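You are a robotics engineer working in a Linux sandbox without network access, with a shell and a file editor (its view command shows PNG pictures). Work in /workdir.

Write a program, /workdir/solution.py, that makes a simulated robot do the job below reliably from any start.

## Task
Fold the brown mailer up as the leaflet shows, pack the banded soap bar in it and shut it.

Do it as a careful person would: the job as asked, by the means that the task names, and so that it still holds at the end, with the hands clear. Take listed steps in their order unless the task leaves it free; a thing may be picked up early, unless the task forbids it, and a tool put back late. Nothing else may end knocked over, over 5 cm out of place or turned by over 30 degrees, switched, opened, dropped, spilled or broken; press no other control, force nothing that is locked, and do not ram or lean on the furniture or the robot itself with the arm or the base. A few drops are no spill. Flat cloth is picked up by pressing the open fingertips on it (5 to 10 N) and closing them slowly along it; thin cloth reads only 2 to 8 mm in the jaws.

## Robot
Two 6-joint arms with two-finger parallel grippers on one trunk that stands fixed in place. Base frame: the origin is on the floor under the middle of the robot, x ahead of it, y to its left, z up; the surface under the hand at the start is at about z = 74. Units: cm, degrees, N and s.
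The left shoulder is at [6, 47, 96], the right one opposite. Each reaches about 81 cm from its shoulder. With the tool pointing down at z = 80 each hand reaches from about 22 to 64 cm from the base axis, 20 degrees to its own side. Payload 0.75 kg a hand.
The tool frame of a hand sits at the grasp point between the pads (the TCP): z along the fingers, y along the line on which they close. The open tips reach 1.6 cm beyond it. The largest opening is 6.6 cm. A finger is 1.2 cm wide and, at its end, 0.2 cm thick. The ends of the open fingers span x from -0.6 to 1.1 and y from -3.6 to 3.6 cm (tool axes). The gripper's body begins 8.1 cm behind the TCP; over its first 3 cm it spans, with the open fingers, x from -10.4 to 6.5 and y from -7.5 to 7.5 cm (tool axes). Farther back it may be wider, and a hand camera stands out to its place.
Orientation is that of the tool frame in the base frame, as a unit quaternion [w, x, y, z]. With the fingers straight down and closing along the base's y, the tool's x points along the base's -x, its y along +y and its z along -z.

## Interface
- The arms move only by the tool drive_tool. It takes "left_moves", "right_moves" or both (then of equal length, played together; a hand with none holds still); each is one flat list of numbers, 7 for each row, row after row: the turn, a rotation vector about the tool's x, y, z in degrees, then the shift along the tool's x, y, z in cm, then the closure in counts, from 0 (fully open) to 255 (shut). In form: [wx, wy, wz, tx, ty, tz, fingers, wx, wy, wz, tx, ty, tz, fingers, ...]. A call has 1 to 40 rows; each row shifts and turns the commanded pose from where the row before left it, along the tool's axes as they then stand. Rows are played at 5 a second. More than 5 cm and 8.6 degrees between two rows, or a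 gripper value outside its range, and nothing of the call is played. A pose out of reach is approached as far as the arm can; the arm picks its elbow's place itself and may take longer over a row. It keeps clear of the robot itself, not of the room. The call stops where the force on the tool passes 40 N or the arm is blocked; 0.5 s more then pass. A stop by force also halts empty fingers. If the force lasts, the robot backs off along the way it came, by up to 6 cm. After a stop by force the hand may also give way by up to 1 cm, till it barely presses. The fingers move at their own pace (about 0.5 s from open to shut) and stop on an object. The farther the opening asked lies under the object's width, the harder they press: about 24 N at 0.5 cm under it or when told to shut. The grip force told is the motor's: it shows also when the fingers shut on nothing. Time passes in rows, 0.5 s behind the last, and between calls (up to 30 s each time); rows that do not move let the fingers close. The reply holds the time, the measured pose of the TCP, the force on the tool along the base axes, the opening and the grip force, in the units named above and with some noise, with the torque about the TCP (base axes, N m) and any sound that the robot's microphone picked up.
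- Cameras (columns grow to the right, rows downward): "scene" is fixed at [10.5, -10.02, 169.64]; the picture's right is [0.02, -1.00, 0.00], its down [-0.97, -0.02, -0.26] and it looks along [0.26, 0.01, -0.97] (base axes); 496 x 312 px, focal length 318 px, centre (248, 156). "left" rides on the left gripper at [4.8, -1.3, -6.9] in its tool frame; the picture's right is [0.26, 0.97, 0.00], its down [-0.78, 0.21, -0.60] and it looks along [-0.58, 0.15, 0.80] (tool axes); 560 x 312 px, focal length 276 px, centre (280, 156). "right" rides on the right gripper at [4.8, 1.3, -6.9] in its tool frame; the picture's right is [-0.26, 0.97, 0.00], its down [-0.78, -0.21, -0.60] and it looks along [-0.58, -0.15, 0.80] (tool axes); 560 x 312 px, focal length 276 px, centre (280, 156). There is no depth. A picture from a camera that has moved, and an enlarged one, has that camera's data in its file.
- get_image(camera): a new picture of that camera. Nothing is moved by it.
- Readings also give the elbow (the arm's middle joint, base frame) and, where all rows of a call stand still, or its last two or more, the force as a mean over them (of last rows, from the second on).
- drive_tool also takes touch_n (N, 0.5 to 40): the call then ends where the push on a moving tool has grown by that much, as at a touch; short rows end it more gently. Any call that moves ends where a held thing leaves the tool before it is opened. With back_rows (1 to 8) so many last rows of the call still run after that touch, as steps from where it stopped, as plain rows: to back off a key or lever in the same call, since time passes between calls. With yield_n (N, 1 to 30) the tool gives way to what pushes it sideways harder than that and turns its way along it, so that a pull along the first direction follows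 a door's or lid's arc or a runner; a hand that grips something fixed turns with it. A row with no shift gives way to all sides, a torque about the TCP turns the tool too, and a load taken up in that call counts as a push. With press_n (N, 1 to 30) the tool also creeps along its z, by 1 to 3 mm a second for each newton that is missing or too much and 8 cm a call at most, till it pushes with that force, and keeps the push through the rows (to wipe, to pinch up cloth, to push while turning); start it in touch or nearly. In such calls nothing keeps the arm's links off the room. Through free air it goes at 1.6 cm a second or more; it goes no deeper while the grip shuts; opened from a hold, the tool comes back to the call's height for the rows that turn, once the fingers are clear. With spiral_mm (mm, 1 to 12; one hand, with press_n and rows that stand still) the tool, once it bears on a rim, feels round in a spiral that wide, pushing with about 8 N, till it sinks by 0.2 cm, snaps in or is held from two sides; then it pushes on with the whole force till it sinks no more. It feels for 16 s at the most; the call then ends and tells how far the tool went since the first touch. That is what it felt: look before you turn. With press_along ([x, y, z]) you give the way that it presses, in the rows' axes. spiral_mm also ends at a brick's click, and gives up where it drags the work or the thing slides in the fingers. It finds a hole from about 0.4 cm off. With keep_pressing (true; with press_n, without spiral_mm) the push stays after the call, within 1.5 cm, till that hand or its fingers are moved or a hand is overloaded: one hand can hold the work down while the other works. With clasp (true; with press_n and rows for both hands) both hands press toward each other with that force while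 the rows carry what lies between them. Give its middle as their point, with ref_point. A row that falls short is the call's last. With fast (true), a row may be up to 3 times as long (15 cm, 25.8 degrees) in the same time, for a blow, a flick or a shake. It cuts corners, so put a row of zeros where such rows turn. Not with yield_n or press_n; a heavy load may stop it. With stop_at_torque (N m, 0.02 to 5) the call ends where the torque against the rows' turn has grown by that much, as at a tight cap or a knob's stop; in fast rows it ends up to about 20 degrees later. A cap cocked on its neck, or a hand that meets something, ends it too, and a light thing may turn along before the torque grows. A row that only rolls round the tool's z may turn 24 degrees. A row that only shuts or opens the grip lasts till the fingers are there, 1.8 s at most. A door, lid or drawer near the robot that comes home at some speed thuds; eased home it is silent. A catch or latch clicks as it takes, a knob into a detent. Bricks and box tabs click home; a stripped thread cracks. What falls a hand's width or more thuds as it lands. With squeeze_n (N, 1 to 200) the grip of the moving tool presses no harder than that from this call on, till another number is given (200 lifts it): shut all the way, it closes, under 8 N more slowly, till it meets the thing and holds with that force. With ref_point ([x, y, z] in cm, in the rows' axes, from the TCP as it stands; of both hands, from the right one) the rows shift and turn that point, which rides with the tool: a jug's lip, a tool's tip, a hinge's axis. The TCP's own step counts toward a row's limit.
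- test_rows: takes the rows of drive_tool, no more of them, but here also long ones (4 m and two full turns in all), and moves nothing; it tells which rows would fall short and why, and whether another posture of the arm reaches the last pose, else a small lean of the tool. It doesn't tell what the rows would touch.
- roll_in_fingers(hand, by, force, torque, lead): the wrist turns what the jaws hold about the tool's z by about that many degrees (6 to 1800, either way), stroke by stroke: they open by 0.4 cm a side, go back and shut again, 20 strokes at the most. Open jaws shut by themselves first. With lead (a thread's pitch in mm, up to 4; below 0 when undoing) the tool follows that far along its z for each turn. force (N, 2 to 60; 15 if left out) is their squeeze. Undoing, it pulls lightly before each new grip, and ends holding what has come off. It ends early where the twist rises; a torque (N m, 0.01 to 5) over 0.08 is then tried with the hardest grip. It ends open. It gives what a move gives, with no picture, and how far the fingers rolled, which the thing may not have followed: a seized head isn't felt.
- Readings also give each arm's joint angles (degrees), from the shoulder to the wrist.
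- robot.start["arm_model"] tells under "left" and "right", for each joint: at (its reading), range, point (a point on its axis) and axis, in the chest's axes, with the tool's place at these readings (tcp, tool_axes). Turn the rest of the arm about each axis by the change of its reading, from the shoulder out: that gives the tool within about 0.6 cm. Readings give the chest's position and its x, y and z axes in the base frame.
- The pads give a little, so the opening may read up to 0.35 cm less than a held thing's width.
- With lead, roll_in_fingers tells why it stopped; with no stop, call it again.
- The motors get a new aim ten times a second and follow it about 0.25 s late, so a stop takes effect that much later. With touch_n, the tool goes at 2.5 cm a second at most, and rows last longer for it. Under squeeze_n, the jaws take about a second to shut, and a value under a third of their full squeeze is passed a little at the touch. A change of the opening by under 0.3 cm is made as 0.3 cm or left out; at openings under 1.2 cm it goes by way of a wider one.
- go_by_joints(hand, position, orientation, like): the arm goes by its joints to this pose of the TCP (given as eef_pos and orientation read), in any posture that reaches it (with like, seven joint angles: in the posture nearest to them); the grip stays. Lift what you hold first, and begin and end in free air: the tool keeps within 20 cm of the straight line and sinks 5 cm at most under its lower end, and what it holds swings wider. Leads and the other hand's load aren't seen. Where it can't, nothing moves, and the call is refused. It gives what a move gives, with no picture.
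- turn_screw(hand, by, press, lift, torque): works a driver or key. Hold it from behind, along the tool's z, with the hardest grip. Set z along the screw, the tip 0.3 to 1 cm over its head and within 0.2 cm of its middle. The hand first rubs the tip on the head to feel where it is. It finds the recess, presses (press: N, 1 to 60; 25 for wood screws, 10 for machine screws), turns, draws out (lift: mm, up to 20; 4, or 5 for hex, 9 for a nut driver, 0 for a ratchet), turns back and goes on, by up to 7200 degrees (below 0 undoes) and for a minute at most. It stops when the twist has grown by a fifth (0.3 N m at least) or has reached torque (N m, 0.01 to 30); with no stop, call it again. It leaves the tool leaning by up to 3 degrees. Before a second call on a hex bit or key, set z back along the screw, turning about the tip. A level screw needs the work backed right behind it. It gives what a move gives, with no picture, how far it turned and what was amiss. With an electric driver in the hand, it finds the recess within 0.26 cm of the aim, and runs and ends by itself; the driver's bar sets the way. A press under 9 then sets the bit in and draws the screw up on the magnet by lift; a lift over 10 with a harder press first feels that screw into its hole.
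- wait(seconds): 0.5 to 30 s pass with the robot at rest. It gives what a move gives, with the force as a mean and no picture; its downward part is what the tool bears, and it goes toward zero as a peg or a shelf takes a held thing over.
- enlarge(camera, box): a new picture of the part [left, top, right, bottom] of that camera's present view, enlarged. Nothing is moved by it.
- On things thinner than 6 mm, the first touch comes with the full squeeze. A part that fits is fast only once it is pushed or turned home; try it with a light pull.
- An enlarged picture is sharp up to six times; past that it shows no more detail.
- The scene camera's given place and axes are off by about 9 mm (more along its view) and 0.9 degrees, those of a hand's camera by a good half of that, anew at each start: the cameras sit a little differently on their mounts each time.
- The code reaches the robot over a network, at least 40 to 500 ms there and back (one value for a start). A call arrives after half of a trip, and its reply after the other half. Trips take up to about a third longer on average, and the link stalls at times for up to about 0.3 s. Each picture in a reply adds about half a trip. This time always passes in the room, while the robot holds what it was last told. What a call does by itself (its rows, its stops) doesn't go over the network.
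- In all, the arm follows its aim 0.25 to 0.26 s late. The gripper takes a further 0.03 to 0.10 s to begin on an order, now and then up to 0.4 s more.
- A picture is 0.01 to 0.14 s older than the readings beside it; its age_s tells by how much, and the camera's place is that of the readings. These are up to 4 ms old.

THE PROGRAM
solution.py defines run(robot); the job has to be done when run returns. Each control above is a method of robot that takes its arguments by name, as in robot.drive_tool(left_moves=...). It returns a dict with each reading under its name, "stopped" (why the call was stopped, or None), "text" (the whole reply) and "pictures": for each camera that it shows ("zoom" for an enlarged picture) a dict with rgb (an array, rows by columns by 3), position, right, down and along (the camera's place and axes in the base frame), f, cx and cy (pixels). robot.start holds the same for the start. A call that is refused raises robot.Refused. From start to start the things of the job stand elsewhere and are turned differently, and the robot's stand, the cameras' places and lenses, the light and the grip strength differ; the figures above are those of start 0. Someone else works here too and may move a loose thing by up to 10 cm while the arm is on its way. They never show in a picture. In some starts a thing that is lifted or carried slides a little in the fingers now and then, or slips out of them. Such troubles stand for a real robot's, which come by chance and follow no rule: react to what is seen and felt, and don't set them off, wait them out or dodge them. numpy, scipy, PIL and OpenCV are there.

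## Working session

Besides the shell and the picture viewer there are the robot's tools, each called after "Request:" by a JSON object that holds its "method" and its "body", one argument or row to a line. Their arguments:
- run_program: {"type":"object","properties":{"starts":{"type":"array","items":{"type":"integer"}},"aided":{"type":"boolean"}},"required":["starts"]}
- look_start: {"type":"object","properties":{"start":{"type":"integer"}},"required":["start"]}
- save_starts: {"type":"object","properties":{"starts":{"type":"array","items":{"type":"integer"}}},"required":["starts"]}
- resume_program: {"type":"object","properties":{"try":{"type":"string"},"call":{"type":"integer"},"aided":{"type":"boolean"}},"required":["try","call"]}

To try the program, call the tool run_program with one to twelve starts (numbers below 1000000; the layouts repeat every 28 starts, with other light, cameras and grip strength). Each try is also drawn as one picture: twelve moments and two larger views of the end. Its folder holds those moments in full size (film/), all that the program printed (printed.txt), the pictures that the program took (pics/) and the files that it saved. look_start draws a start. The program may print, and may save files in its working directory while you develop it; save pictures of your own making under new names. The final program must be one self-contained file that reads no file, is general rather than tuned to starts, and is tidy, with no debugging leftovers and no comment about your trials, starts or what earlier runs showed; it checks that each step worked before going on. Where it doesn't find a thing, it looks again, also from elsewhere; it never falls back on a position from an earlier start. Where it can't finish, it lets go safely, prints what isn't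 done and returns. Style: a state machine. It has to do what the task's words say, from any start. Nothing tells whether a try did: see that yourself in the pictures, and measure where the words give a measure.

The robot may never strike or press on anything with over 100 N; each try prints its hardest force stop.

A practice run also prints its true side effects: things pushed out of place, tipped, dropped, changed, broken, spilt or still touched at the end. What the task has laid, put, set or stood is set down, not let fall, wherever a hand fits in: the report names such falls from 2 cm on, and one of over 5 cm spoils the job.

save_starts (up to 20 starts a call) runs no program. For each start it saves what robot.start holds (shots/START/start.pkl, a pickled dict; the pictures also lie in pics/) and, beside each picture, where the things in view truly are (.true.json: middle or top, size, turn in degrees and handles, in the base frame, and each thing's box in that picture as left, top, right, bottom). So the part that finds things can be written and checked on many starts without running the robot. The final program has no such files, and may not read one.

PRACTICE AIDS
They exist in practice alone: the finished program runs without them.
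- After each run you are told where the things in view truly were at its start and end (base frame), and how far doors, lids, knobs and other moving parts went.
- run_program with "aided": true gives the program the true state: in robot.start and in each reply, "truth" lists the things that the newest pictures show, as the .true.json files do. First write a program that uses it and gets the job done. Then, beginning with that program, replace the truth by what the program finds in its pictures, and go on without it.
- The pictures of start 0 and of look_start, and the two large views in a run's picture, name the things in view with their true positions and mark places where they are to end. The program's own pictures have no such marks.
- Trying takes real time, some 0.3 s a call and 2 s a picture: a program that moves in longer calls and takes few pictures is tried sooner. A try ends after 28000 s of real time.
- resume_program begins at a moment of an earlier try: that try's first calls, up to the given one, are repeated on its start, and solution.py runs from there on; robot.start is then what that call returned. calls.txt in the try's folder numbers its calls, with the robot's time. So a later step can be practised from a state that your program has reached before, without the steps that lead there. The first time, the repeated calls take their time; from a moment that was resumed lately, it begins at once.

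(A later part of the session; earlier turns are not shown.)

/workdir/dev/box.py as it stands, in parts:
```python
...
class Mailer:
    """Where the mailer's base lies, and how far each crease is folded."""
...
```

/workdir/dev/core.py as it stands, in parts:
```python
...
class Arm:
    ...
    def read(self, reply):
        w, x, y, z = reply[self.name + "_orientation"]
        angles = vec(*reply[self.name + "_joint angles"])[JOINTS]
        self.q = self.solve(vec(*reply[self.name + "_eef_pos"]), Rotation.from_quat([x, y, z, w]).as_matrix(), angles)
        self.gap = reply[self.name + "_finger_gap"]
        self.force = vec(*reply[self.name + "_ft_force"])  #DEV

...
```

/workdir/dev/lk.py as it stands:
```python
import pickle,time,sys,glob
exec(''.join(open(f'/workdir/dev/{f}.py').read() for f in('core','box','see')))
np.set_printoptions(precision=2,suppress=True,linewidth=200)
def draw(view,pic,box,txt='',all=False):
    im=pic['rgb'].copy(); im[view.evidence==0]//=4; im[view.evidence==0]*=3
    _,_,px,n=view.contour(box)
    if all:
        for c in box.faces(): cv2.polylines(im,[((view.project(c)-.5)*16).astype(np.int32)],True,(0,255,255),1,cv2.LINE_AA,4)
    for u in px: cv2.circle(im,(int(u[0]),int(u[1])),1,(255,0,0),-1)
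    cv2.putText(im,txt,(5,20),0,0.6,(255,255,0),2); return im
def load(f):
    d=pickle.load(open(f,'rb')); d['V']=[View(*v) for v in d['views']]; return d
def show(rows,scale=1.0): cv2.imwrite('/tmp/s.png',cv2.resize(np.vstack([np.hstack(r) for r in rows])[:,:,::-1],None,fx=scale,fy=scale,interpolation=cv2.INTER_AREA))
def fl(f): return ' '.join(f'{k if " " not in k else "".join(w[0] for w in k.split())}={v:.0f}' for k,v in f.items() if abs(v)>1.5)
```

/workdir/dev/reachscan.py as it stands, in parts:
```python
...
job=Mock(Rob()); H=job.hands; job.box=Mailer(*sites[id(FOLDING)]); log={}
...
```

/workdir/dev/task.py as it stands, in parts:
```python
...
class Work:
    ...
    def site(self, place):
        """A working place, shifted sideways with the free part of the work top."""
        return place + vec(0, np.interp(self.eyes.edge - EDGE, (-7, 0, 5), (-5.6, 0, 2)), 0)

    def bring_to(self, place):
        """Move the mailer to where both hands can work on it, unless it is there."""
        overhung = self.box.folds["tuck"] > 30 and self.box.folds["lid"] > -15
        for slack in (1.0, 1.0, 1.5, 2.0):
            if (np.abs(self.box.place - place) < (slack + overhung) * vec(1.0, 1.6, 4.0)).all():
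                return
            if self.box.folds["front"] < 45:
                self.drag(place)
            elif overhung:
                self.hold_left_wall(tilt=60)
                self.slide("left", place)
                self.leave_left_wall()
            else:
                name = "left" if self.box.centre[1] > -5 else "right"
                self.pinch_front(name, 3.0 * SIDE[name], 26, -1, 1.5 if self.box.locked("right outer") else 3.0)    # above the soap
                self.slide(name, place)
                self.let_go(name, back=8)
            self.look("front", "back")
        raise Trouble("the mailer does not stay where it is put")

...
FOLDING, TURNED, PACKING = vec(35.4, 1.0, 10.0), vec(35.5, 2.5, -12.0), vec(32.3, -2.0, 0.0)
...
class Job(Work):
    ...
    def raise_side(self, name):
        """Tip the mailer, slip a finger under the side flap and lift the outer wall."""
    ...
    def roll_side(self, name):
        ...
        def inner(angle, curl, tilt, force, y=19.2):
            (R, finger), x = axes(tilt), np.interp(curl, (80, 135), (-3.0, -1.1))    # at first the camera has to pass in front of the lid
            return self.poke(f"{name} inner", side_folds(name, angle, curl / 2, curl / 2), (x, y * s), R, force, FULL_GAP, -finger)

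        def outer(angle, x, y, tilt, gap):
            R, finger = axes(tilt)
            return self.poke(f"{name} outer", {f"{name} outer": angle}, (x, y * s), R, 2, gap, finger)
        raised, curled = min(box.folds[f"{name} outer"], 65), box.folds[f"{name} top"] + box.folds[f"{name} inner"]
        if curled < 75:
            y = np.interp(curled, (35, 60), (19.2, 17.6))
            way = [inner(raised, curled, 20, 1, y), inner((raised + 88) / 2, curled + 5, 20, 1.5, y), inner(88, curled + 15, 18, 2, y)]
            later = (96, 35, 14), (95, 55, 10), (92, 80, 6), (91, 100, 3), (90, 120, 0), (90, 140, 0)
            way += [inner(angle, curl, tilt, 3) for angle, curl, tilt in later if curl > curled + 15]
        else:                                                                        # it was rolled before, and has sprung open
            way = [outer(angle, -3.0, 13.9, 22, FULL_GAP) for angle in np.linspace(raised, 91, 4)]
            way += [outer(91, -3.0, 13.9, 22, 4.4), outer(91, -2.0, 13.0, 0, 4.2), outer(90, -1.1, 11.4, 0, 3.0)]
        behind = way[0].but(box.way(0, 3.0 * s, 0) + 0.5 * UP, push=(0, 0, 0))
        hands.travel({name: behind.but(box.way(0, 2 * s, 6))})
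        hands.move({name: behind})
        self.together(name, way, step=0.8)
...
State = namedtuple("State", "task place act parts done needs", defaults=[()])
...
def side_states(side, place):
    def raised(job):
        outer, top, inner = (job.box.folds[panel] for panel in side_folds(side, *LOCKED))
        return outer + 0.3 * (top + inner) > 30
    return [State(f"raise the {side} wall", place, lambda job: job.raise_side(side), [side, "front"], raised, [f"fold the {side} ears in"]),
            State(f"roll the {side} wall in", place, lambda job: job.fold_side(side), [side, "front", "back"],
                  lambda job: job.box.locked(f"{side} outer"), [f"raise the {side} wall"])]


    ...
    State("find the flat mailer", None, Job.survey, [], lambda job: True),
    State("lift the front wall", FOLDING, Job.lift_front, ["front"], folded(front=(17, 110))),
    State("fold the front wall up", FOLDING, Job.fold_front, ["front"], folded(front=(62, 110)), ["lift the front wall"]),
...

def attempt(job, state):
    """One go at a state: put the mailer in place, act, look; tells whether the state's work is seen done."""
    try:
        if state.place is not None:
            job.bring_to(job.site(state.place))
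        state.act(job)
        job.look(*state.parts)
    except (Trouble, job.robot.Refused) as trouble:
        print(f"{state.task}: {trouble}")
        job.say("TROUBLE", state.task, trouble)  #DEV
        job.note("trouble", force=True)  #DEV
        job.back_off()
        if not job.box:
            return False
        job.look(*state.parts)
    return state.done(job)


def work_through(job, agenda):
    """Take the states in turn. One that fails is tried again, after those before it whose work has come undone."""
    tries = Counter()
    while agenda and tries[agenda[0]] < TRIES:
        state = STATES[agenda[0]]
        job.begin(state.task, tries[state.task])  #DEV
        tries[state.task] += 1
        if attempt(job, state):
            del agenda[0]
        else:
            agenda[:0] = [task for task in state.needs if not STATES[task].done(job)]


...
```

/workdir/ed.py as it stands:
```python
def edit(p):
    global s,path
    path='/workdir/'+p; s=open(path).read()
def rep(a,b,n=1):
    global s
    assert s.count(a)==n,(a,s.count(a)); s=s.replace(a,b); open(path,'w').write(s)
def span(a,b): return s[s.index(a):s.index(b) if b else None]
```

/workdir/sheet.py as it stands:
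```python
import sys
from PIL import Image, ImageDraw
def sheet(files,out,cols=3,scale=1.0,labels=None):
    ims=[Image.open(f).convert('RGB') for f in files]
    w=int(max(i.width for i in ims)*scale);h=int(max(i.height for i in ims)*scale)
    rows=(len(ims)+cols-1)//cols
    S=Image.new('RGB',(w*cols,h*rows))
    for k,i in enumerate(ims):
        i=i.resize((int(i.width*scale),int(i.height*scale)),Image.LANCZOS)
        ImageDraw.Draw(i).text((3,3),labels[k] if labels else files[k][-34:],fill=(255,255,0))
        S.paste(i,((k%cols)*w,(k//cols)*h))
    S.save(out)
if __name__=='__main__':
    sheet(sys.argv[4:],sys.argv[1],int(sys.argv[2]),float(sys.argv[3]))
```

Request:
{"method": "resume_program", "body": {
  "try": "106_start18",
  "call": 571,
  "aided": true
}}

```text
start 18: the program ran to its end; ended at 1225 s after 60 calls; force stops 0; side effects: none; picture: runs/111_start18/film.png
truly, at the start (base frame, cm): brown mailer middle [33.6, -6.5, 74.1], turned -97.0 degrees; banded soap bar middle [28.1, -30.0, 75.5], turned -179.0 degrees; brown mailer inside top [34.0, -6.5, 74.3], turned -97.0 degrees; brown mailer front wall middle [25.8, -5.6, 74.1], turned to 0.0 degrees (shut 90.0, open 0.0); brown mailer left front ear middle [27.1, 5.1, 74.1], turned to -0.0 degrees (shut 90.0, open 0.0); brown mailer left outer wall middle [35.0, 5.0, 74.1], turned to -0.0 degrees (shut 90.0, open 0.0); brown mailer left wall top middle [35.3, 8.1, 74.1], turned to -0.0 degrees (shut 90.0, open 0.0); guest soap middle [38.8, -42.0, 76.7], turned -88.0 degrees; guest soap middle [44.8, -42.0, 76.7], turned -93.0 degrees; guest soap middle [32.8, -42.0, 76.7], turned -92.0 degrees; brown mailer left inner wall middle [35.7, 11.1, 74.1], turned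 to -0.0 degrees (shut 90.0, open 0.0); brown mailer back wall middle [41.5, -7.4, 74.1], turned to -0.0 degrees (shut 90.0, open 0.0); brown mailer left back ear middle [42.6, 3.3, 74.1], turned to 0.0 degrees (shut 90.0, open 0.0); brown mailer right front ear middle [24.6, -16.2, 74.1], turned to -0.0 degrees (shut 90.0, open 0.0); guest soap middle [26.8, -42.0, 76.7], turned -87.0 degrees; brown mailer right outer wall middle [32.2, -18.0, 74.1], turned to -0.0 degrees (shut 90.0, open 0.0)
truly, at the end (base frame, cm): brown mailer right wall top middle [32.7, -15.9, 79.7], turned to 80.5 degrees (shut 90.0, open 0.0); brown mailer right outer wall middle [32.7, -16.3, 76.9], turned to 89.6 degrees (shut 90.0, open 0.0); guest soap middle [32.8, -42.0, 76.7], turned -92.0 degrees; brown mailer right inner wall middle [32.7, -15.5, 77.1], turned to 98.6 degrees (shut 90.0, open 0.0); brown mailer right lid wing middle [32.8, -15.0, 77.4], turned to 94.1 degrees (shut 90.0, open 0.0); guest soap middle [26.8, -42.0, 76.7], turned -87.0 degrees; guest soap middle [38.8, -42.0, 76.7], turned -88.0 degrees; guest soap middle [44.8, -42.0, 76.7], turned -93.0 degrees; brown mailer lid middle [32.9, -7.4, 79.4], turned to 91.4 degrees (shut 90.0, open 0.0); brown mailer tuck flap middle [27.9, -7.3, 76.8], turned to 88.1 degrees (shut 90.0, open 0.0); brown mailer front wall middle [27.6, -7.3, 76.9], turned to 89.2 degrees (shut 90.0, open 0.0); brown mailer back wall middle [37.9, -7.5, 76.9], turned to 91.3 degrees (shut 90.0, open 0.0); brown mailer left wall top middle [33.0, 1.1, 79.7], turned to 85.0 degrees (shut 90.0, open 0.0); brown mailer left outer wall middle [33.0, 1.4, 76.9], turned to 89.5 degrees (shut 90.0, open 0.0); brown mailer left inner wall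 middle [33.0, 0.7, 77.0], turned to 94.3 degrees (shut 90.0, open 0.0); washcloth middle [34.1, -62.7, 76.0], its own corners [[35.4, -62.5, 74.5], [42.9, -70.9, 74.5], [22.1, -62.0, 74.5], [34.6, -48.8, 74.6]], 40% lying open
truly, parts that move: brown mailer front wall turns from 90 (shut) to 0 (open) degrees: 0 at the start, 0 to 89.5 on the way, 89.2 at the end; brown mailer left front ear turns from 90 (shut) to 0 (open) degrees: -0 at the start, -0 to 89.9 on the way, 89.8 at the end; brown mailer left outer wall turns from 90 (shut) to 0 (open) degrees: -0 at the start, -0 to 90.4 on the way, 89.5 at the end; brown mailer left wall top turns from 90 (shut) to 0 (open) degrees: -0 at the start, -0 to 85 on the way, 85 at the end; brown mailer left inner wall turns from 90 (shut) to 0 (open) degrees: -0 at the start, -0 to 99.1 on the way, 94.3 at the end; brown mailer back wall turns from 90 (shut) to 0 (open) degrees: -0 at the start, -0 to 91.4 on the way, 91.3 at the end; brown mailer left back ear turns from 90 (shut) to 0 (open) degrees: 0 at the start, 0 to 0 on the way, 0 at the end; brown mailer right front ear turns from 90 (shut) to 0 (open) degrees: -0 at the start, -0 to -0 on the way, -0 at the end
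```

Request:
{"method": "resume_program", "body": {
  "try": "106_start7",
  "call": 555,
  "aided": true
}}

```text
start 7: the program ran to its end; ended at 1446 s after 79 calls; force stops 0; side effects: none; picture: runs/112_start7/film.png
truly, at the start (base frame, cm): brown mailer middle [26.8, -5.1, 74.1], turned -92.0 degrees; banded soap bar middle [35.8, -32.7, 75.5], turned 170.0 degrees; brown mailer inside top [27.2, -5.1, 74.3], turned -92.0 degrees; brown mailer left outer wall middle [27.1, 6.5, 74.1], turned to -0.0 degrees (shut 90.0, open 0.0); brown mailer back wall middle [34.7, -5.3, 74.1], turned to -0.0 degrees (shut 90.0, open 0.0); brown mailer left back ear middle [34.9, 5.4, 74.1], turned to 0.0 degrees (shut 90.0, open 0.0); brown mailer left wall top middle [27.2, 9.6, 74.1], turned to -0.0 degrees (shut 90.0, open 0.0); brown mailer front wall middle [19.0, -4.9, 74.1], turned to -0.0 degrees (shut 90.0, open 0.0); brown mailer left front ear middle [19.4, 5.9, 74.1], turned to -0.0 degrees (shut 90.0, open 0.0); brown mailer left inner wall middle [27.3, 12.6, 74.1], turned to -0.0 degrees (shut 90.0, open 0.0); brown mailer lid middle [42.5, -5.5, 74.1], turned to -0.0 degrees (shut 90.0, open 0.0); brown mailer left lid wing middle [42.8, 4.2, 74.1], turned to 0.0 degrees (shut 90.0, open 0.0); brown mailer right outer wall middle [26.5, -16.7, 74.1], turned to -0.0 degrees (shut 90.0, open 0.0); brown mailer right back ear middle [34.3, -16.0, 74.1], turned to 0.0 degrees (shut 90.0, open 0.0); guest soap middle [44.8, -42.0, 76.7], turned -93.0 degrees; guest soap middle [38.8, -42.0, 76.7], turned -88.0 degrees
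truly, at the end (base frame, cm): brown mailer middle [32.6, -7.5, 74.1], turned -90.0 degrees; brown mailer right wall top middle [32.6, -16.1, 79.7], turned to 80.0 degrees (shut 90.0, open 0.0); guest soap middle [32.8, -42.0, 76.7], turned -92.0 degrees; brown mailer right outer wall middle [32.6, -16.4, 76.9], turned to 89.6 degrees (shut 90.0, open 0.0); brown mailer right inner wall middle [32.6, -15.7, 77.1], turned to 99.1 degrees (shut 90.0, open 0.0); brown mailer right lid wing middle [32.6, -15.1, 77.4], turned to 93.0 degrees (shut 90.0, open 0.0); guest soap middle [26.8, -42.0, 76.7], turned -87.0 degrees; guest soap middle [38.8, -42.0, 76.7], turned -88.0 degrees; guest soap middle [44.8, -42.0, 76.7], turned -93.0 degrees; brown mailer lid middle [32.6, -7.5, 79.4], turned to 91.3 degrees (shut 90.0, open 0.0); brown mailer tuck flap middle [27.7, -7.5, 76.8], turned to 88.2 degrees (shut 90.0, open 0.0); brown mailer front wall middle [27.4, -7.5, 76.9], turned to 89.1 degrees (shut 90.0, open 0.0); brown mailer back wall middle [37.7, -7.6, 76.9], turned to 91.3 degrees (shut 90.0, open 0.0); brown mailer left wall top middle [32.6, 1.0, 79.7], turned to 83.1 degrees (shut 90.0, open 0.0); brown mailer left outer wall middle [32.6, 1.3, 76.9], turned to 89.5 degrees (shut 90.0, open 0.0); brown mailer left inner wall middle [32.6, 0.6, 77.1], turned to 96.1 degrees (shut 90.0, open 0.0)
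truly, parts that move: brown mailer left outer wall turns from 90 (shut) to 0 (open) degrees: -0 at the start, -1.5 to 90.5 on the way, 89.5 at the end; brown mailer back wall turns from 90 (shut) to 0 (open) degrees: -0 at the start, -0 to 150.4 on the way, 91.3 at the end; brown mailer left back ear turns from 90 (shut) to 0 (open) degrees: 0 at the start, -36.6 to 141 on the way, 89.5 at the end; brown mailer left wall top turns from 90 (shut) to 0 (open) degrees: -0 at the start, -1.5 to 98.2 on the way, 83.1 at the end; brown mailer front wall turns from 90 (shut) to 0 (open) degrees: -0 at the start, -0 to 139.6 on the way, 89.1 at the end; brown mailer left front ear turns from 90 (shut) to 0 (open) degrees: -0 at the start, -10.1 to 153.8 on the way, 89.4 at the end; brown mailer left inner wall turns from 90 (shut) to 0 (open) degrees: -0 at the start, -1.1 to 110.6 on the way, 96.1 at the end; brown mailer lid turns from 90 (shut) to 0 (open) degrees: -0 at the start, -74 to 91.3 on the way, 91.3 at the end
```

Request:
{"method": "resume_program", "body": {
  "try": "106_start21",
  "call": 547,
  "aided": true
}}

```text
start 21: the program ran to its end; ended at 1232 s after 83 calls; force stops 0; side effects: none; picture: runs/113_start21/film.png
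truly, at the start (base frame, cm): brown mailer middle [37.4, -2.8, 74.1], turned -92.0 degrees; banded soap bar middle [49.6, -25.0, 75.5], turned 17.0 degrees; brown mailer inside top [37.8, -2.8, 74.3], turned -92.0 degrees; guest soap middle [44.8, -37.0, 76.7], turned -93.0 degrees; guest soap middle [38.8, -37.0, 76.7], turned -88.0 degrees; guest soap middle [32.8, -37.0, 76.7], turned -92.0 degrees; brown mailer right inner wall middle [36.6, -20.5, 74.1], turned to -0.0 degrees (shut 90.0, open 0.0); guest soap middle [26.8, -37.0, 76.7], turned -87.0 degrees; brown mailer right wall top middle [36.7, -17.5, 74.1], turned to -0.0 degrees (shut 90.0, open 0.0); brown mailer right back ear middle [44.6, -13.8, 74.1], turned to 0.0 degrees (shut 90.0, open 0.0); brown mailer right outer wall middle [36.9, -14.4, 74.1], turned to -0.0 degrees (shut 90.0, open 0.0); brown mailer right lid wing middle [52.6, -13.1, 74.1], turned to 0.0 degrees (shut 90.0, open 0.0); brown mailer front wall middle [29.5, -2.4, 74.1], turned to 0.0 degrees (shut 90.0, open 0.0); brown mailer left front ear middle [30.1, 8.3, 74.1], turned to -0.0 degrees (shut 90.0, open 0.0); brown mailer right front ear middle [29.1, -13.2, 74.1], turned to -0.0 degrees (shut 90.0, open 0.0); brown mailer left outer wall middle [37.8, 8.8, 74.1], turned to -0.0 degrees (shut 90.0, open 0.0)
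truly, at the end (base frame, cm): guest soap middle [32.8, -37.0, 76.7], turned -92.0 degrees; guest soap middle [26.8, -37.0, 76.7], turned -87.0 degrees; guest soap middle [38.8, -37.0, 76.7], turned -88.0 degrees; guest soap middle [44.8, -37.0, 76.7], turned -93.0 degrees; brown mailer right wall top middle [32.1, -11.7, 79.7], turned to 81.5 degrees (shut 90.0, open 0.0); brown mailer right outer wall middle [32.1, -12.0, 76.9], turned to 89.5 degrees (shut 90.0, open 0.0); brown mailer right inner wall middle [32.2, -11.3, 77.1], turned to 97.7 degrees (shut 90.0, open 0.0); brown mailer right lid wing middle [32.2, -10.8, 77.4], turned to 93.2 degrees (shut 90.0, open 0.0); brown mailer left wall top middle [32.3, 5.3, 79.7], turned to 81.1 degrees (shut 90.0, open 0.0); brown mailer left outer wall middle [32.3, 5.7, 76.9], turned to 89.6 degrees (shut 90.0, open 0.0); brown mailer left inner wall middle [32.3, 4.9, 77.1], turned to 98.0 degrees (shut 90.0, open 0.0); brown mailer lid middle [32.3, -3.2, 79.4], turned to 91.3 degrees (shut 90.0, open 0.0); brown mailer tuck flap middle [27.3, -3.1, 76.8], turned to 88.2 degrees (shut 90.0, open 0.0); brown mailer front wall middle [27.0, -3.1, 76.9], turned to 89.1 degrees (shut 90.0, open 0.0); brown mailer back wall middle [37.3, -3.2, 76.9], turned to 91.3 degrees (shut 90.0, open 0.0); washcloth middle [34.1, -57.7, 76.0], its own corners [[35.4, -57.5, 74.5], [42.8, -65.9, 74.5], [22.0, -57.0, 74.5], [34.5, -43.8, 74.6]], 40% lying open
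truly, parts that move: brown mailer right inner wall turns from 90 (shut) to 0 (open) degrees: -0 at the start, -0 to 110.3 on the way, 97.7 at the end; brown mailer right wall top turns from 90 (shut) to 0 (open) degrees: -0 at the start, -0 to 98.2 on the way, 81.5 at the end; brown mailer right back ear turns from 90 (shut) to 0 (open) degrees: 0 at the start, -27.8 to 140.6 on the way, 89.5 at the end; brown mailer right outer wall turns from 90 (shut) to 0 (open) degrees: -0 at the start, -0.1 to 90.5 on the way, 89.5 at the end; brown mailer right lid wing turns from 90 (shut) to 0 (open) degrees: 0 at the start, -0.9 to 163.6 on the way, 93.2 at the end; brown mailer front wall turns from 90 (shut) to 0 (open) degrees: 0 at the start, 0 to 137.6 on the way, 89.1 at the end; brown mailer left front ear turns from 90 (shut) to 0 (open) degrees: -0 at the start, -6.3 to 146.8 on the way, 89.4 at the end; brown mailer right front ear turns from 90 (shut) to 0 (open) degrees: -0 at the start, -6.3 to 146.8 on the way, 89.4 at the end
```

```bash
cd /workdir && for d in $(ls -d runs/* | tail -n 3); do echo "### $d"; sed -e 's/Lbe=[0-9]* Lfe=[0-9]* //; s/ q \[[^]]*\] dq \[[^]]*\]//g; s/back=[0-9]* front=[0-9]* //' $d/out.txt | cut -c1-220; done
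```

```text
### runs/111_start18
== 17 bring the lid forward 
   confirm [ 0.02 -0.01  0.  ] 0.95
  .21 lowered r miss [ 0.1 -0.3  0. ] F [2 0 1] gap 0.0 l miss [ 0.1  0.1 -0.1] F [ 2  0 11] gap 5.24 | [ 0.  -0.2  0.4]  Lw=94 lid=56 Rw=94 tuck=66
[22] look 1166s [33.  -6.9 -1.5] fit 0.93 Lw=98 lid=25 Rw=98 tuck=64 | off [-0.  -0.  -0.6]  
== 18 shut the lid 
   confirm [-0.    0.02  0.01] 0.91
  .23 bear r miss [-0.4  0.1 -0.2] F [4 4 0] gap 4.93 l miss [-0.2  0.  -0. ] F [ 2 -1 11] gap 5.24 | [ 0.  -0.1  0.6]  Lw=94 lid=45 Rw=94 tuck=68
  .24 bear r miss [-0.3 -0.1 -0.2] F [-3  2 -2] gap 3.53 l miss [-0.2  0.  -0.1] F [ 1  0 11] gap 5.24 | [ 0.  -0.1  0.6]  Lw=94 lid=58 Rw=94 tuck=112
  .25 bear r miss [ 0.3 -0.5 -0.2] F [ 0 -2  0] gap 6.61 l miss [-0.2  0.  -0. ] F [ 1  0 11] gap 5.24 | [ 0.  -0.1  0.6]  Lw=94 lid=75 Rw=94 tuck=101
  .26 bear r miss [-0.  -0.4 -0.1] F [ 4  6 10] gap 6.58 l miss [-0.2  0.   0. ] F [ 0  0 -4] gap 5.24 | [-0.4 -0.1  0.6]  Lw=94 lid=91 Rw=94 tuck=88
[27] look 1222s [32.7 -7.6 -1.2] fit 0.88 Lw=98 lid=103 Rw=98 tuck=88 | off [ 0.1  0.1 -0.3]  lid+11
RESULT 19 1225s
### runs/112_start7
== 17 bring the lid forward 
   confirm [ 0.02 -0.04 -0.12] 0.93
[21] look 1314s [32.4 -6.  -0.6] fit 0.97 Lw=97 lid=-41 Rw=95 tuck=68 | off [-0.1 -0.1 -0.8]  
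   confirm [-0.01  0.04 -0.04] 0.95
  .22 lowered r miss [ 0.3 -0.1 -0.1] F [6 3 0] gap 0.0 l miss [-0.1  0.   0.1] F [ 0  0 11] gap 5.1 | [ 0.1 -0.2 -0.2]  front=89 Lw=96 lid=56 Rw=93 tuck=67
[23] look 1368s [32.4 -6.9 -0.8] fit 0.94 Lw=100 lid=27 Rw=95 tuck=65 | off [-0.1 -0.1  0. ]  
== 18 shut the lid 
   confirm [-0.04 -0.03 -0.03] 0.92
  .24 bear r miss [-0.3  0.1 -0.3] F [6 6 0] gap 5.11 l miss [0.1 0.  0.1] F [ 1 -1 10] gap 5.08 | [ 0.1 -0.1 -0. ]  Lw=96 lid=45 Rw=93 tuck=69
  .25 bear r miss [-0.1  0.  -0.1] F [-1  7  2] gap 3.51 l miss [0.1 0.  0. ] F [ 2  0 11] gap 5.08 | [ 0.1 -0.1  1. ]  Lw=96 lid=58 Rw=93 tuck=116
  .26 bear r miss [ 0.3 -0.3 -0.3] F [5 4 1] gap 6.59 l miss [0.1 0.1 0. ] F [ 1  0 10] gap 5.08 | [ 0.1 -0.1  1. ]  Lw=96 lid=76 Rw=93 tuck=100
  .27 bear r miss [ 0.1 -0.3 -0.1] F [ 2  2 12] gap 6.57 l miss [-0.1  0.  -0.1] F [ 1 -1 -4] gap 5.1 | [-0.1 -0.1  1. ]  Lw=96 lid=91 Rw=93 tuck=88
[28] look 1441s [32.3 -7.7 -0.3] fit 0.92 Lw=100 lid=102 Rw=95 tuck=88 | off [-0.  -0.  -0.5]  lid+11
RESULT 19 1445s
### runs/113_start21
== 17 bring the lid forward 
   confirm [-0.04  0.04 -0.08] 0.95
[21] look 1119s [32.8 -1.8  0.2] fit 0.96 Lw=95 lid=-39 Rw=98 tuck=67 | off [ 0.1 -0.1  0.6]  Rw+5
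   confirm [-0.09  0.1   0.04] 0.93
  .22 lowered r miss [ 0.5 -0.3  0. ] F [6 4 1] gap 0.0 l miss [ 0.   0.1 -0.1] F [ 2 -1  8] gap 5.25 | [-0.2 -0.1 -0.6]  Lw=92 lid=53 Rw=93 tuck=67
[23] look 1164s [32.6 -2.6 -0.3] fit 0.92 Lw=95 lid=24 Rw=104 tuck=62 | off [ 0.1 -0.1  0.1]  Rw+10
== 18 shut the lid 
   confirm [0.02 0.04 0.05] 0.9
  .24 bear r miss [-0.4  0.  -0.2] F [ 8 10  0] gap 5.19 l miss [-0.   0.1 -0.1] F [ 0  0 11] gap 5.25 | [-0.1 -0.  -0.1]  Lw=92 lid=44 Rw=93 tuck=67
  .25 bear r miss [-0.2  0.   0.1] F [0 7 1] gap 3.65 l miss [-0.   0.1 -0.1] F [ 0  0 10] gap 5.25 | [-0.1 -0.  -1.1]  Lw=92 lid=55 Rw=93 tuck=115
  .26 bear r miss [ 0.1 -0.6 -0.3] F [ 2 -2  1] gap 6.61 l miss [-0.   0.2 -0.2] F [ 1  1 11] gap 5.28 | [-0.1 -0.  -1.1]  front=90 Lw=92 lid=76 Rw=93 tuck=101
  .27 bear r miss [-0.2 -0.4 -0.1] F [4 5 8] gap 6.58 l miss [ 0.   0.  -0.1] F [-1 -1 -4] gap 5.25 | [-0.3 -0.  -1.1]  front=89 Lw=92 lid=91 Rw=93 tuck=88
[28] look 1230s [32.5 -3.  -0.6] fit 0.78 Lw=95 lid=102 Rw=104 tuck=88 | off [0.2 0.1 0.8]  Rw+10
RESULT 19 1232s
```

```bash
cd /workdir && awk '/== 7 /{p=1} /== 9 /{p=0} p' runs/106_start11/out.txt | sed -e 's/ dq \[[^]]*\]//g' | cut -c1-230
```

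```text
== 7 raise the left wall 
   confirm [-0.04 -0.07 -0.04] 0.87
  . under l miss [-0.1  0.2 -0.2] F [ 0  0 -2] gap 6.6 r miss [0.1 0.1 0.2] F [ 1  0 -2] gap 0.2
  . raised l miss [ 0.1 -0.2  0.1] F [0 2 1] gap 6.6
[11] look 686s [35.5 -3.1  9.9] fit 0.86 back=83 front=79 Lbe=73 Lfe=70 Li=27 Lo=48 Lt=25 Rbe=82 Rfe=94 | off [ 0.1 -0.   0. ]  Lfe-16 Lt+16 Li+26 Rfe+11
== 8 roll the left wall in 
   confirm [-0.06 -0.04  0.05] 0.83
  . left it l miss [-0.  -0.  -0.3] F [ 0 -1 -4] gap 0.0
  . rolled l miss [ 0.1  0.5 -0.2] F [ 1 -1 -2] gap 6.6
  . squeezed l miss [0.6 0.1 0.5] F [1 3 1] gap 0.47
TROUBLE roll the left wall in the left wall is not between the fingers
  .12 trouble  | [ 0.1 -0.2  1. ]  back=87 front=88 Lbe=90 Lfe=90 Li=-7 Lo=90 lid=7 Rbe=81 Rfe=83
[13] look 760s [35.6 -3.2 11.1] fit 0.85 back=92 front=78 Lbe=76 Lfe=66 Li=27 Lo=49 Lt=25 Rbe=81 Rfe=95 | off [0.1 0.1 0.2]  lid-7 Lfe-20 Lt+19 Li+26 Rfe+12
== 8 roll the left wall in (try 1)
   confirm [-0.03 -0.06 -0.02] 0.78
  . left it l miss [-0.2  0.2 -0.3] F [ 1  1 -2] gap 0.0
  . rolled l miss [ 0.8  1.5 -0.5] F [2 2 2] gap 6.53 q [  60   41   85  -11   53 -102]
  . squeezed l miss [ 1.6  2.7 -0.6] F [3 8 3] gap 2.62 q [  59   40   86  -11   53 -101]
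  . lifted l miss [ 1.9  2.8 -0.5] F [ 1 12  3] gap 2.05 q [  59   40   86  -12   53 -101]
  . latched l miss [ 0.1  1.2 -0.7] F [ 0  2 -1] gap 0.3 q [  58   39   90  -11   48 -104]
  . squeezed l miss [ 2.4  3.3 -0.9] F [-1 18  2] gap 0.3 q [  58   41   86  -12   53 -102]
TROUBLE roll the left wall in the left wall is not between the fingers
  .14 trouble  | [ 1.7 -2.2 -3.2]  back=84 front=90 Lbe=76 Lfe=73 Li=-31 Lo=9 Lt=120 lid=7 Rbe=81 Rfe=83
[15] look 842s [37.6 -5.3  9.5] fit 0.88 back=88 front=79 Lbe=74 Lfe=64 Li=29 Lo=19 Lt=38 Rbe=81 Rfe=95 | off [0.1 0.1 0.6]  lid-7 Lfe-10 Lt-36 Li+40 Rfe+13
== 8 roll the left wall in (try 2)
   confirm [-0.07 -0.07  0.02] 0.82
[16] look 872s [35.6 -3.1  9.9] fit 0.87 back=88 front=79 Lbe=74 Lfe=62 Li=23 Lo=19 Lt=43 Rbe=80 Rfe=96 | off [-0.  0. -0.]  lid-7 Lfe-12 Lt-30 Li+34 Rfe+13
   confirm [-0.06 -0.04 -0.02] 0.81
  . left it l miss [0.1 0.  0. ] F [ 2 -1 -3] gap 0.0
  . rolled l miss [-0.1  0.8 -0.4] F [-7 10  2] gap 6.45
  . squeezed l miss [ 0.4  1.1 -0.1] F [0 2 6] gap 4.28 q [  61   40   86  -11   52 -103]
  . lifted l miss [ 0.4  1.  -0. ] F [-1  3 10] gap 4.15 q [  61   40   86  -11   52 -103]
  . latched l miss [-0.   0.  -0.1] F [-2  2  2] gap 4.2
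  . squeezed l miss [ 0.5  1.  -0. ] F [-2  5  8] gap 4.1 q [  61   40   85  -11   52 -102]
  . lifted l miss [0.5 1.  0.1] F [-6 13  9] gap 4.05 q [  61   40   85  -11   52 -102]
  . latched l miss [-0.  0. -0.] F [ 3 -6  3] gap 4.08
  . squeezed l miss [0.5 0.9 0.1] F [-5 12  9] gap 4.0 q [  61   40   85  -11   52 -102]
  . lifted l miss [0.5 0.8 0.3] F [-3  7 11] gap 3.85 q [  61   40   85  -11   53 -102]
  . latched l miss [-0.  0. -0.] F [ 3 -6  1] gap 3.95
  . squeezed l miss [0.6 0.8 0.2] F [-8 18  5] gap 3.9 q [  61   40   85  -11   52 -102]
  . lifted l miss [0.6 0.8 0.2] F [-6 14  5] gap 3.88 q [  61   40   85  -11   52 -102]
  . latched l miss [-0.1  0.1 -0.1] F [ 2 -3  0] gap 3.92
TROUBLE roll the left wall in the left tab did not click
  .17 trouble  | [ 2.2 -1.8 -4. ]  back=82 front=82 Lbe=76 Lfe=64 Li=-26 Lo=23 Lt=141 lid=7 Rbe=81 Rfe=83
[18] look 978s [37.5 -4.6  8.8] fit 0.89 back=87 front=79 Lbe=73 Lfe=60 Li=41 Lo=19 Lt=40 Rbe=82 Rfe=96 | off [ 0.1  0.1 -0.1]  lid-7 Lfe-8 Lt-46 Li+53 Rfe+13
== 8 roll the left wall in (try 3)
   confirm [ 0.02  0.01 -0.21] 0.88
[19] look 1011s [35.5 -3.1  9.4] fit 0.88 back=86 front=79 Lbe=74 Lfe=58 Li=38 Lo=19 Lt=44 Rbe=81 Rfe=95 | off [0.1 0.1 0.5]  lid-7 Lfe-10 Lt-42 Li+50 Rfe+13
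   confirm [-0.05 -0.02 -0.06] 0.84
  . left it l miss [ 0.   0.  -0.1] F [ 7 -2 -2] gap 0.0
  . rolled l miss [-0.4 -0.7  1. ] F [-3  5  6] gap 5.47 q [  63   40   83  -10   52 -102]
  . squeezed l miss [-0.6 -1.1  0.9] F [ 0 -4  6] gap 4.8 q [  63   39   85  -10   51 -102]
  . lifted l miss [-0.7 -1.   0.9] F [ 1 -7  3] gap 4.78 q [  63   39   85  -10   51 -102]
  . latched l miss [-0.4  0.1  0.2] F [-2  4  0] gap 4.78
  . squeezed l miss [-0.9 -0.9  0.7] F [  3 -11   5] gap 4.67 q [  63   39   85  -10   51 -102]
  . lifted l miss [-0.9 -0.9  0.6] F [-1 -1  1] gap 4.65 q [  63   39   86  -10   50 -102]
  . latched l miss [-0.2  0.  -0. ] F [-5 11  0] gap 4.65
  . squeezed l miss [-1.1 -0.9  0.3] F [  3 -12  -1] gap 4.47 q [  63   40   85  -10   50 -101]
  . lifted l miss [-1.  -0.9  0.2] F [-1 -4  0] gap 4.45 q [  63   40   85  -10   50 -102]
  . latched l miss [-0.2 -0.  -0. ] F [-2  6 -1] gap 4.45
  . squeezed l miss [-1.2 -0.9  0. ] F [-3 -4  0] gap 4.33 q [  63   40   85  -10   50 -101]
  . lifted l miss [-1.2 -0.9 -0. ] F [ 1 -8  0] gap 4.33 q [  63   40   86  -10   50 -101]
  . latched l miss [-0.3  0.  -0. ] F [-2  5  0] gap 4.3
TROUBLE roll the left wall in the left tab did not click
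  .20 trouble  | [-0.8  0.6  1.5]  back=86 front=88 Lbe=88 Lfe=89 Li=126 Lo=83 lid=7 Rbe=81 Rfe=83
[21] look 1118s [34.8 -2.4 11.6] fit 0.87 back=90 front=78 Lbe=89 Lfe=85 Li=59 Lo=44 Lt=48 Rbe=79 Rfe=95 | off [ 0.   0.  -0.3]  lid-7 Lbe+8 Lt+22 Li-17 Rfe+12
== 8 roll the left wall in (try 4)
   confirm [-0.01 -0.04 -0.01] 0.83
  . left it l miss [-0.1  0.1 -0.3] F [ 4 -1 -4] gap 0.0
  . rolled l miss [-0.3 -0.4  0.1] F [-2  4 -1] gap 3.0
  . squeezed l miss [-0.6 -0.2 -0.3] F [ 3 -8  0] gap 0.82
   !! 1175.0 {'heard': 'click'}
  . latched l miss [-0.2  0.1  0.1] F [-1  2 -1] gap 0.82
[22] look 1196s [ 35.3  -1.6 -12.2] fit 0.79 back=89 front=89 Rbe=86 Rfe=99 | off [-0.   0.  -0.1]  lid-7 Rfe+16
```

```bash
cd /workdir && grep -h "(try" runs/106_*/out.txt runs/102_*/out.txt | sed 's/(try.*//' | sort | uniq -c; for d in runs/106_*; do echo $d $(grep "(try" $d/out.txt | awk '{print $2}' | tr '\n' ' '); done
```

```text
     31 == 1 lift the front wall 
      1 == 12 pack the soap bar 
      8 == 17 bring the lid forward 
      2 == 18 shut the lid 
      4 == 8 roll the left wall in 
runs/106_start11 1 8 8 8 8
runs/106_start12 1 1 1 1
runs/106_start18 1 17 17
runs/106_start19 1
runs/106_start20
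runs/106_start21 1 17 18 18 17 17 17 17 17
runs/106_start22
runs/106_start23
runs/106_start24 1 1 1 1 1 1
runs/106_start25 1 1
runs/106_start26 1 1
runs/106_start7 1
```

```bash
cd /workdir && cat > /tmp/c.py <<'E'
exec(open('/workdir/dev/lk.py').read())
rows=[]
for n in (11,15,18):
    d=load(f'/workdir/runs/106_start11/look_{n:03d}.pkl'); pl,fo=d['seen']; tr=d['true'][1]
    print(fl(fo),'|',fl(tr),'|',fl(d['expected'][1]))
    box=Mailer(*pl,{**fo,**tr})
    rows.append([draw(v,r[0],box)[:312,:496] for v,r in zip(d['V'],d['views'])])
show(rows)
E
python3 /tmp/c.py
```

```text
front=79 back=83 lfe=70 lbe=73 lo=48 lt=25 li=27 rfe=94 rbe=82 | lt=9 rfe=83 rw=-2 lo=48 lfe=86 rbe=81 front=79 | front=73 back=83 lfe=73 lbe=74 lo=50 lt=5 li=3 rfe=95 rbe=86
front=79 back=88 lfe=64 lbe=74 lo=19 lt=38 li=29 rfe=95 rbe=81 | rfe=83 rw=-2 li=-10 front=79 lt=74 lid=7 rbe=81 lfe=74 | front=78 back=87 lfe=66 lbe=76 lo=49 lt=25 li=27 rfe=95 rbe=81
front=79 back=87 lfe=60 lbe=73 lo=19 lt=40 li=41 rfe=96 rbe=82 | li=-12 rfe=83 rw=-2 lt=86 front=79 lid=7 lfe=69 rbe=81 | front=79 back=87 lfe=62 lbe=74 lo=19 lt=43 li=23 rfe=96 rbe=80
```

View /tmp/s.png

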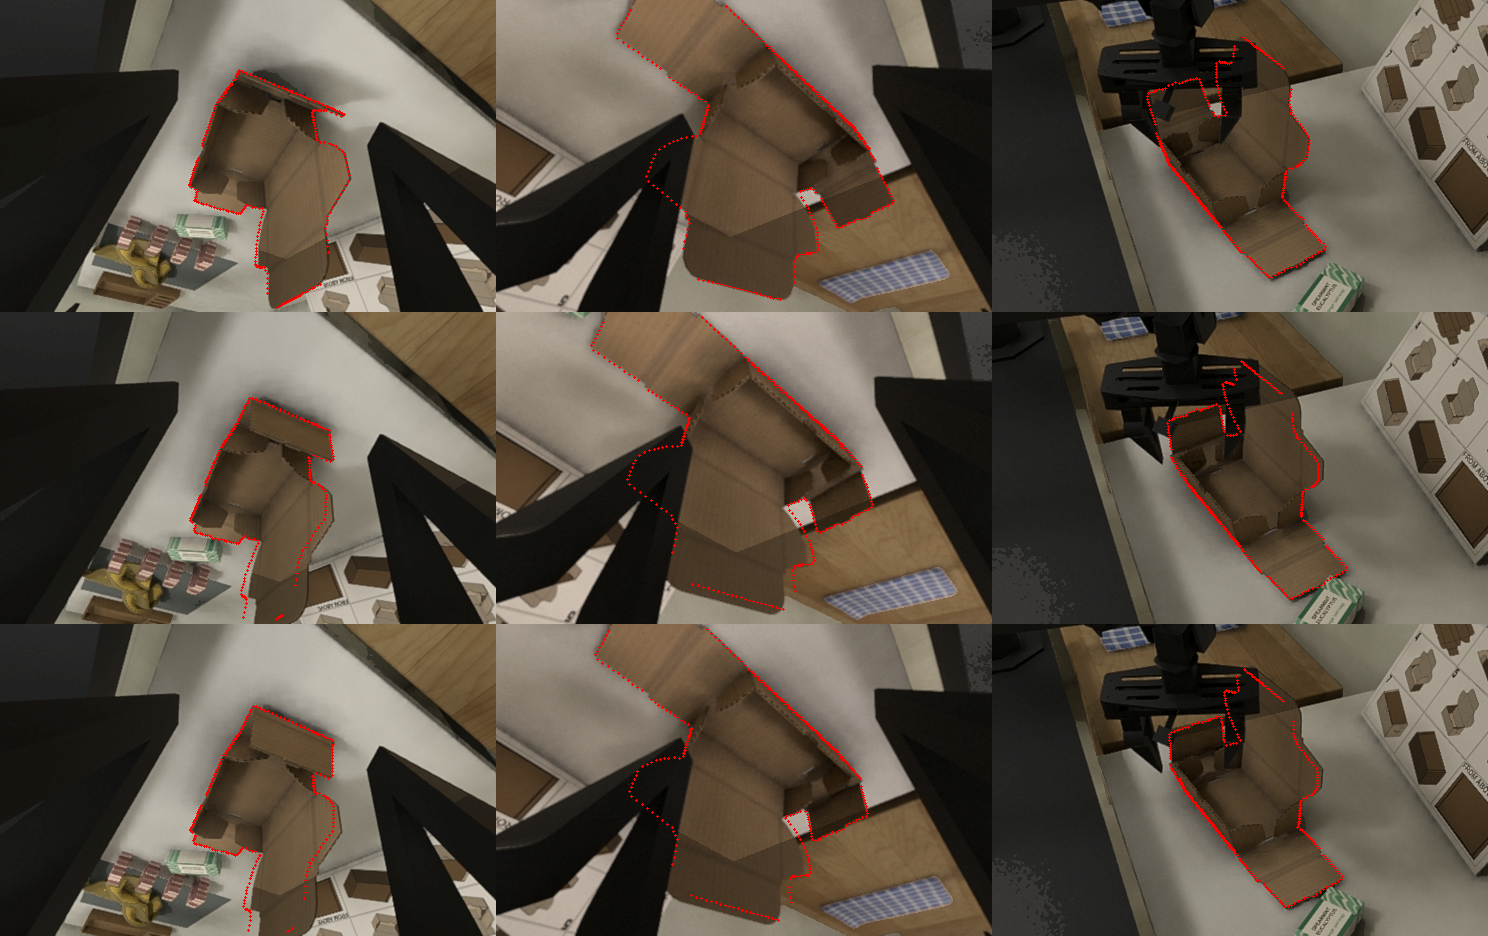

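```bash
cd /workdir && python3 - <<'E'
exec(open('/workdir/ed.py').read())
edit('dev/task.py')
rep('''lambda job: job.raise_side(side), [side, "front"], raised''','''lambda job: job.raise_side(side), [f"{side} outer", "front"], raised''')
rep('''            way = [inner(raised, curled, 20, 1, y), inner((raised + 88) / 2, curled + 5, 20, 1.5, y), inner(88, curled + 15, 18, 2, y)]
''','''            way = [inner(raised, min(curled, 10), 20, 1, y), inner((raised + 88) / 2, curled + 5, 20, 1.5, y), inner(88, curled + 15, 18, 2, y)]
''')
rep('''    def bring_to(self, place):
        """Move the mailer to where both hands can work on it, unless it is there."""''','''    def bring_to(self, place, exactly=False):
        """Move the mailer to where both hands can work on it, unless it is there."""''')
rep('for slack in (1.0, 1.0, 1.5, 2.0):','for slack in (0.5 if exactly else 1.0, 1.0, 1.5, 2.0):')
rep('def attempt(job, state):','def attempt(job, state, tries):')
rep('job.bring_to(job.site(state.place))','job.bring_to(job.site(state.place), exactly=tries > 2)')
rep('if attempt(job, state):','if attempt(job, state, tries[state.task]):')
rep('State("lift the front wall", FOLDING,','State("lift the front wall", FOLDING + (0.5, 0, 0),')
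E
cat dev/reachscan.py | cut -c1-260; cat /tmp/r.py /tmp/m.py 2>/dev/null | cut -c1-260; python3 sheet.py /tmp/s.png 3 1 shots/15/pics/*scene.png shots/15/pics/*left.png shots/15/pics/*right.png shots/27/pics/*scene.png shots/27/pics/*left.png shots/27/pics/*right.png shots/43/pics/*scene.png shots/71/pics/*scene.png shots/71/pics/*right.png
```

```text
import sys,pickle,inspect
exec(''.join(open(f'/workdir/dev/{f}.py').read() for f in('core','box','see','task')))
L0=sum(open(f'/workdir/dev/{f}.py').read().count('\n') for f in('core','box','see'))
class Rob:
    wait=lambda s,**k:None
    start=pickle.load(open('/workdir/shots/15/start.pkl','rb'))
SO=Soap(vec(64.4,-12.1,74),52,SOAP,0); soap_in_place=lambda *a:True; Eyes.hand_view=lambda *a:None
def uv(u,v,yaw): return vec((u-v)/2**.5,(u+v)/2**.5,yaw)
S=eval(sys.argv[1]); sites={id(FOLDING):uv(*S[0]),id(TURNED):uv(*S[1]),id(PACKING):uv(*S[2])}; print(list(sites.values()))
class Mock(Job):
    def look(s,*a,**k): pass
    def confirm(s): pass
    def site(s,p): return sites[id(p)]
    def carry_soap(s,soap,way,**o): s.hands.move({'right':way},**o)
    def shut_on_card(s,name,aim): s.hands.move({name:aim},free=False)
    def sight_soap(s): return SO
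    def say(s,*a): pass
    def note(s,*a,**k): pass
job=Mock(Rob()); H=job.hands; job.box=Mailer(*sites[id(FOLDING)]); log={}
def dist(h,a,R=None):
    R=a.R if R is None else R
    return np.linalg.norm(a.point-R@a.at-20*R[:,2]-H[h].points[1])
def move(ways,**o):
    st=[f for f in inspect.stack()[1:] if f.function not in('<module>','<lambda>','together','approach','hold','shut_on_card','withdraw','carry_soap')]
    for h,w in ways.items():
        w=[w] if isinstance(w,Aim) else list(w)
        for a in w:
            d=dist(h,a)-58.0
            if d>0:
                ly=next((k for k in sorted(range(-60,61),key=abs) if dist(h,a,a.R@ry(k))<58),99)
                r=(a.point-H[h].points[1])*(1,1,0); ax=unit(cross(r,UP))
                lr=next((k for k in range(60) if dist(h,a,turn(ax*k)@a.R)<58),99)
                key=(h[0],'<'.join(f.function for f in st[:2])); log[key]=max(log.get(key,(0,)),(round(d,1),ly,lr))
        H[h].aim=w[-1]; H[h].gap=0.85
    H.clicks+=1
H.move=H.travel=move; H.settle=lambda *a:None
Arm.where=lambda s,at=None: s.aim.point
for i,st in enumerate(list(STATES.values())[1:],1):
    job.box=Mailer(*job.site(TURNED if st.place is None else st.place),job.box.folds); log.clear()
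    st.act(job)
    job.box.folds.update({3:dict(front=76),4:dict(lid=4),5:dict(front=68,back=80),6:dict(front=68,back=83),7:dict(front=74),8:dict(lid=4),10:dict(lid=4),11:dict(lid=-43)}.get(i,{}))
    print(i,st.task,'; '.join(f'{k[0]} {k[1]} {v[0]} y{v[1]} r{v[2]}' for k,v in log.items()))
import pickle,numpy as np,cv2,json,sys
out=[]
for s in sys.argv[1:]:
    st=pickle.load(open(f'shots/{s}/start.pkl','rb')); p=st['pictures']['scene']
    k=7; xs=np.arange(90,0,-1/k); ys=np.arange(50,-50,-1/k)
    X,Y=np.meshgrid(xs,ys,indexing='ij'); P=np.dstack([X,Y,0*X+74])-np.array(p['position'])
    u=P@np.array(p['right']);v=P@np.array(p['down']);w=P@np.array(p['along'])
    im=cv2.remap(p['rgb'],(p['cx']+p['f']*u/w-.5).astype('f4'),(p['cy']+p['f']*v/w-.5).astype('f4'),cv2.INTER_CUBIC)
    im=np.clip(im*1.25,0,255).astype('u1')
    for x in range(0,90,10):
        cv2.line(im,(0,(90-x)*k),(700,(90-x)*k),(0,255,255),1) if 0 else None
        for y in range(-50,50,10): cv2.circle(im,((50-y)*k,(90-x)*k),2,(0,255,255),-1)
        cv2.putText(im,str(x),(0,(90-x)*k-2),0,.4,(255,255,0))
    for y in range(-40,50,10): cv2.putText(im,str(y),((50-y)*k-8,10),0,.4,(255,255,0))
    out.append(im)
    T=json.load(open(f'shots/{s}/pics/000_scene.true.json')); T=T if isinstance(T,list) else T.get('things',T)
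    print(s,[(t['name'],t.get('centre'),t.get('yaw')) for t in T if not t['name'].startswith('brown mailer ')])
cv2.imwrite('/tmp/s.png',np.hstack(out)[...,::-1])
import sys,pickle
exec(''.join(open(f'/workdir/dev/{f}.py').read() for f in('core','box','see')))
rows=[]
for f in sys.argv[1:]:
    d=pickle.load(open(f,'rb')); ims=[];ms=[]
    for raw in d['views']:
        v=View(raw[0],raw[1]); im=cv2.resize(raw[0]['rgb'],(500,280)); m=np.dstack([v.card*200,v.bare*200,v.green*255]).astype('u1'); ims.append(im); ms.append(cv2.resize(m,(500,280)))
    rows+=[np.hstack(ims),np.hstack(ms)]
cv2.imwrite('/tmp/s.png',np.vstack(rows)[...,::-1])
```

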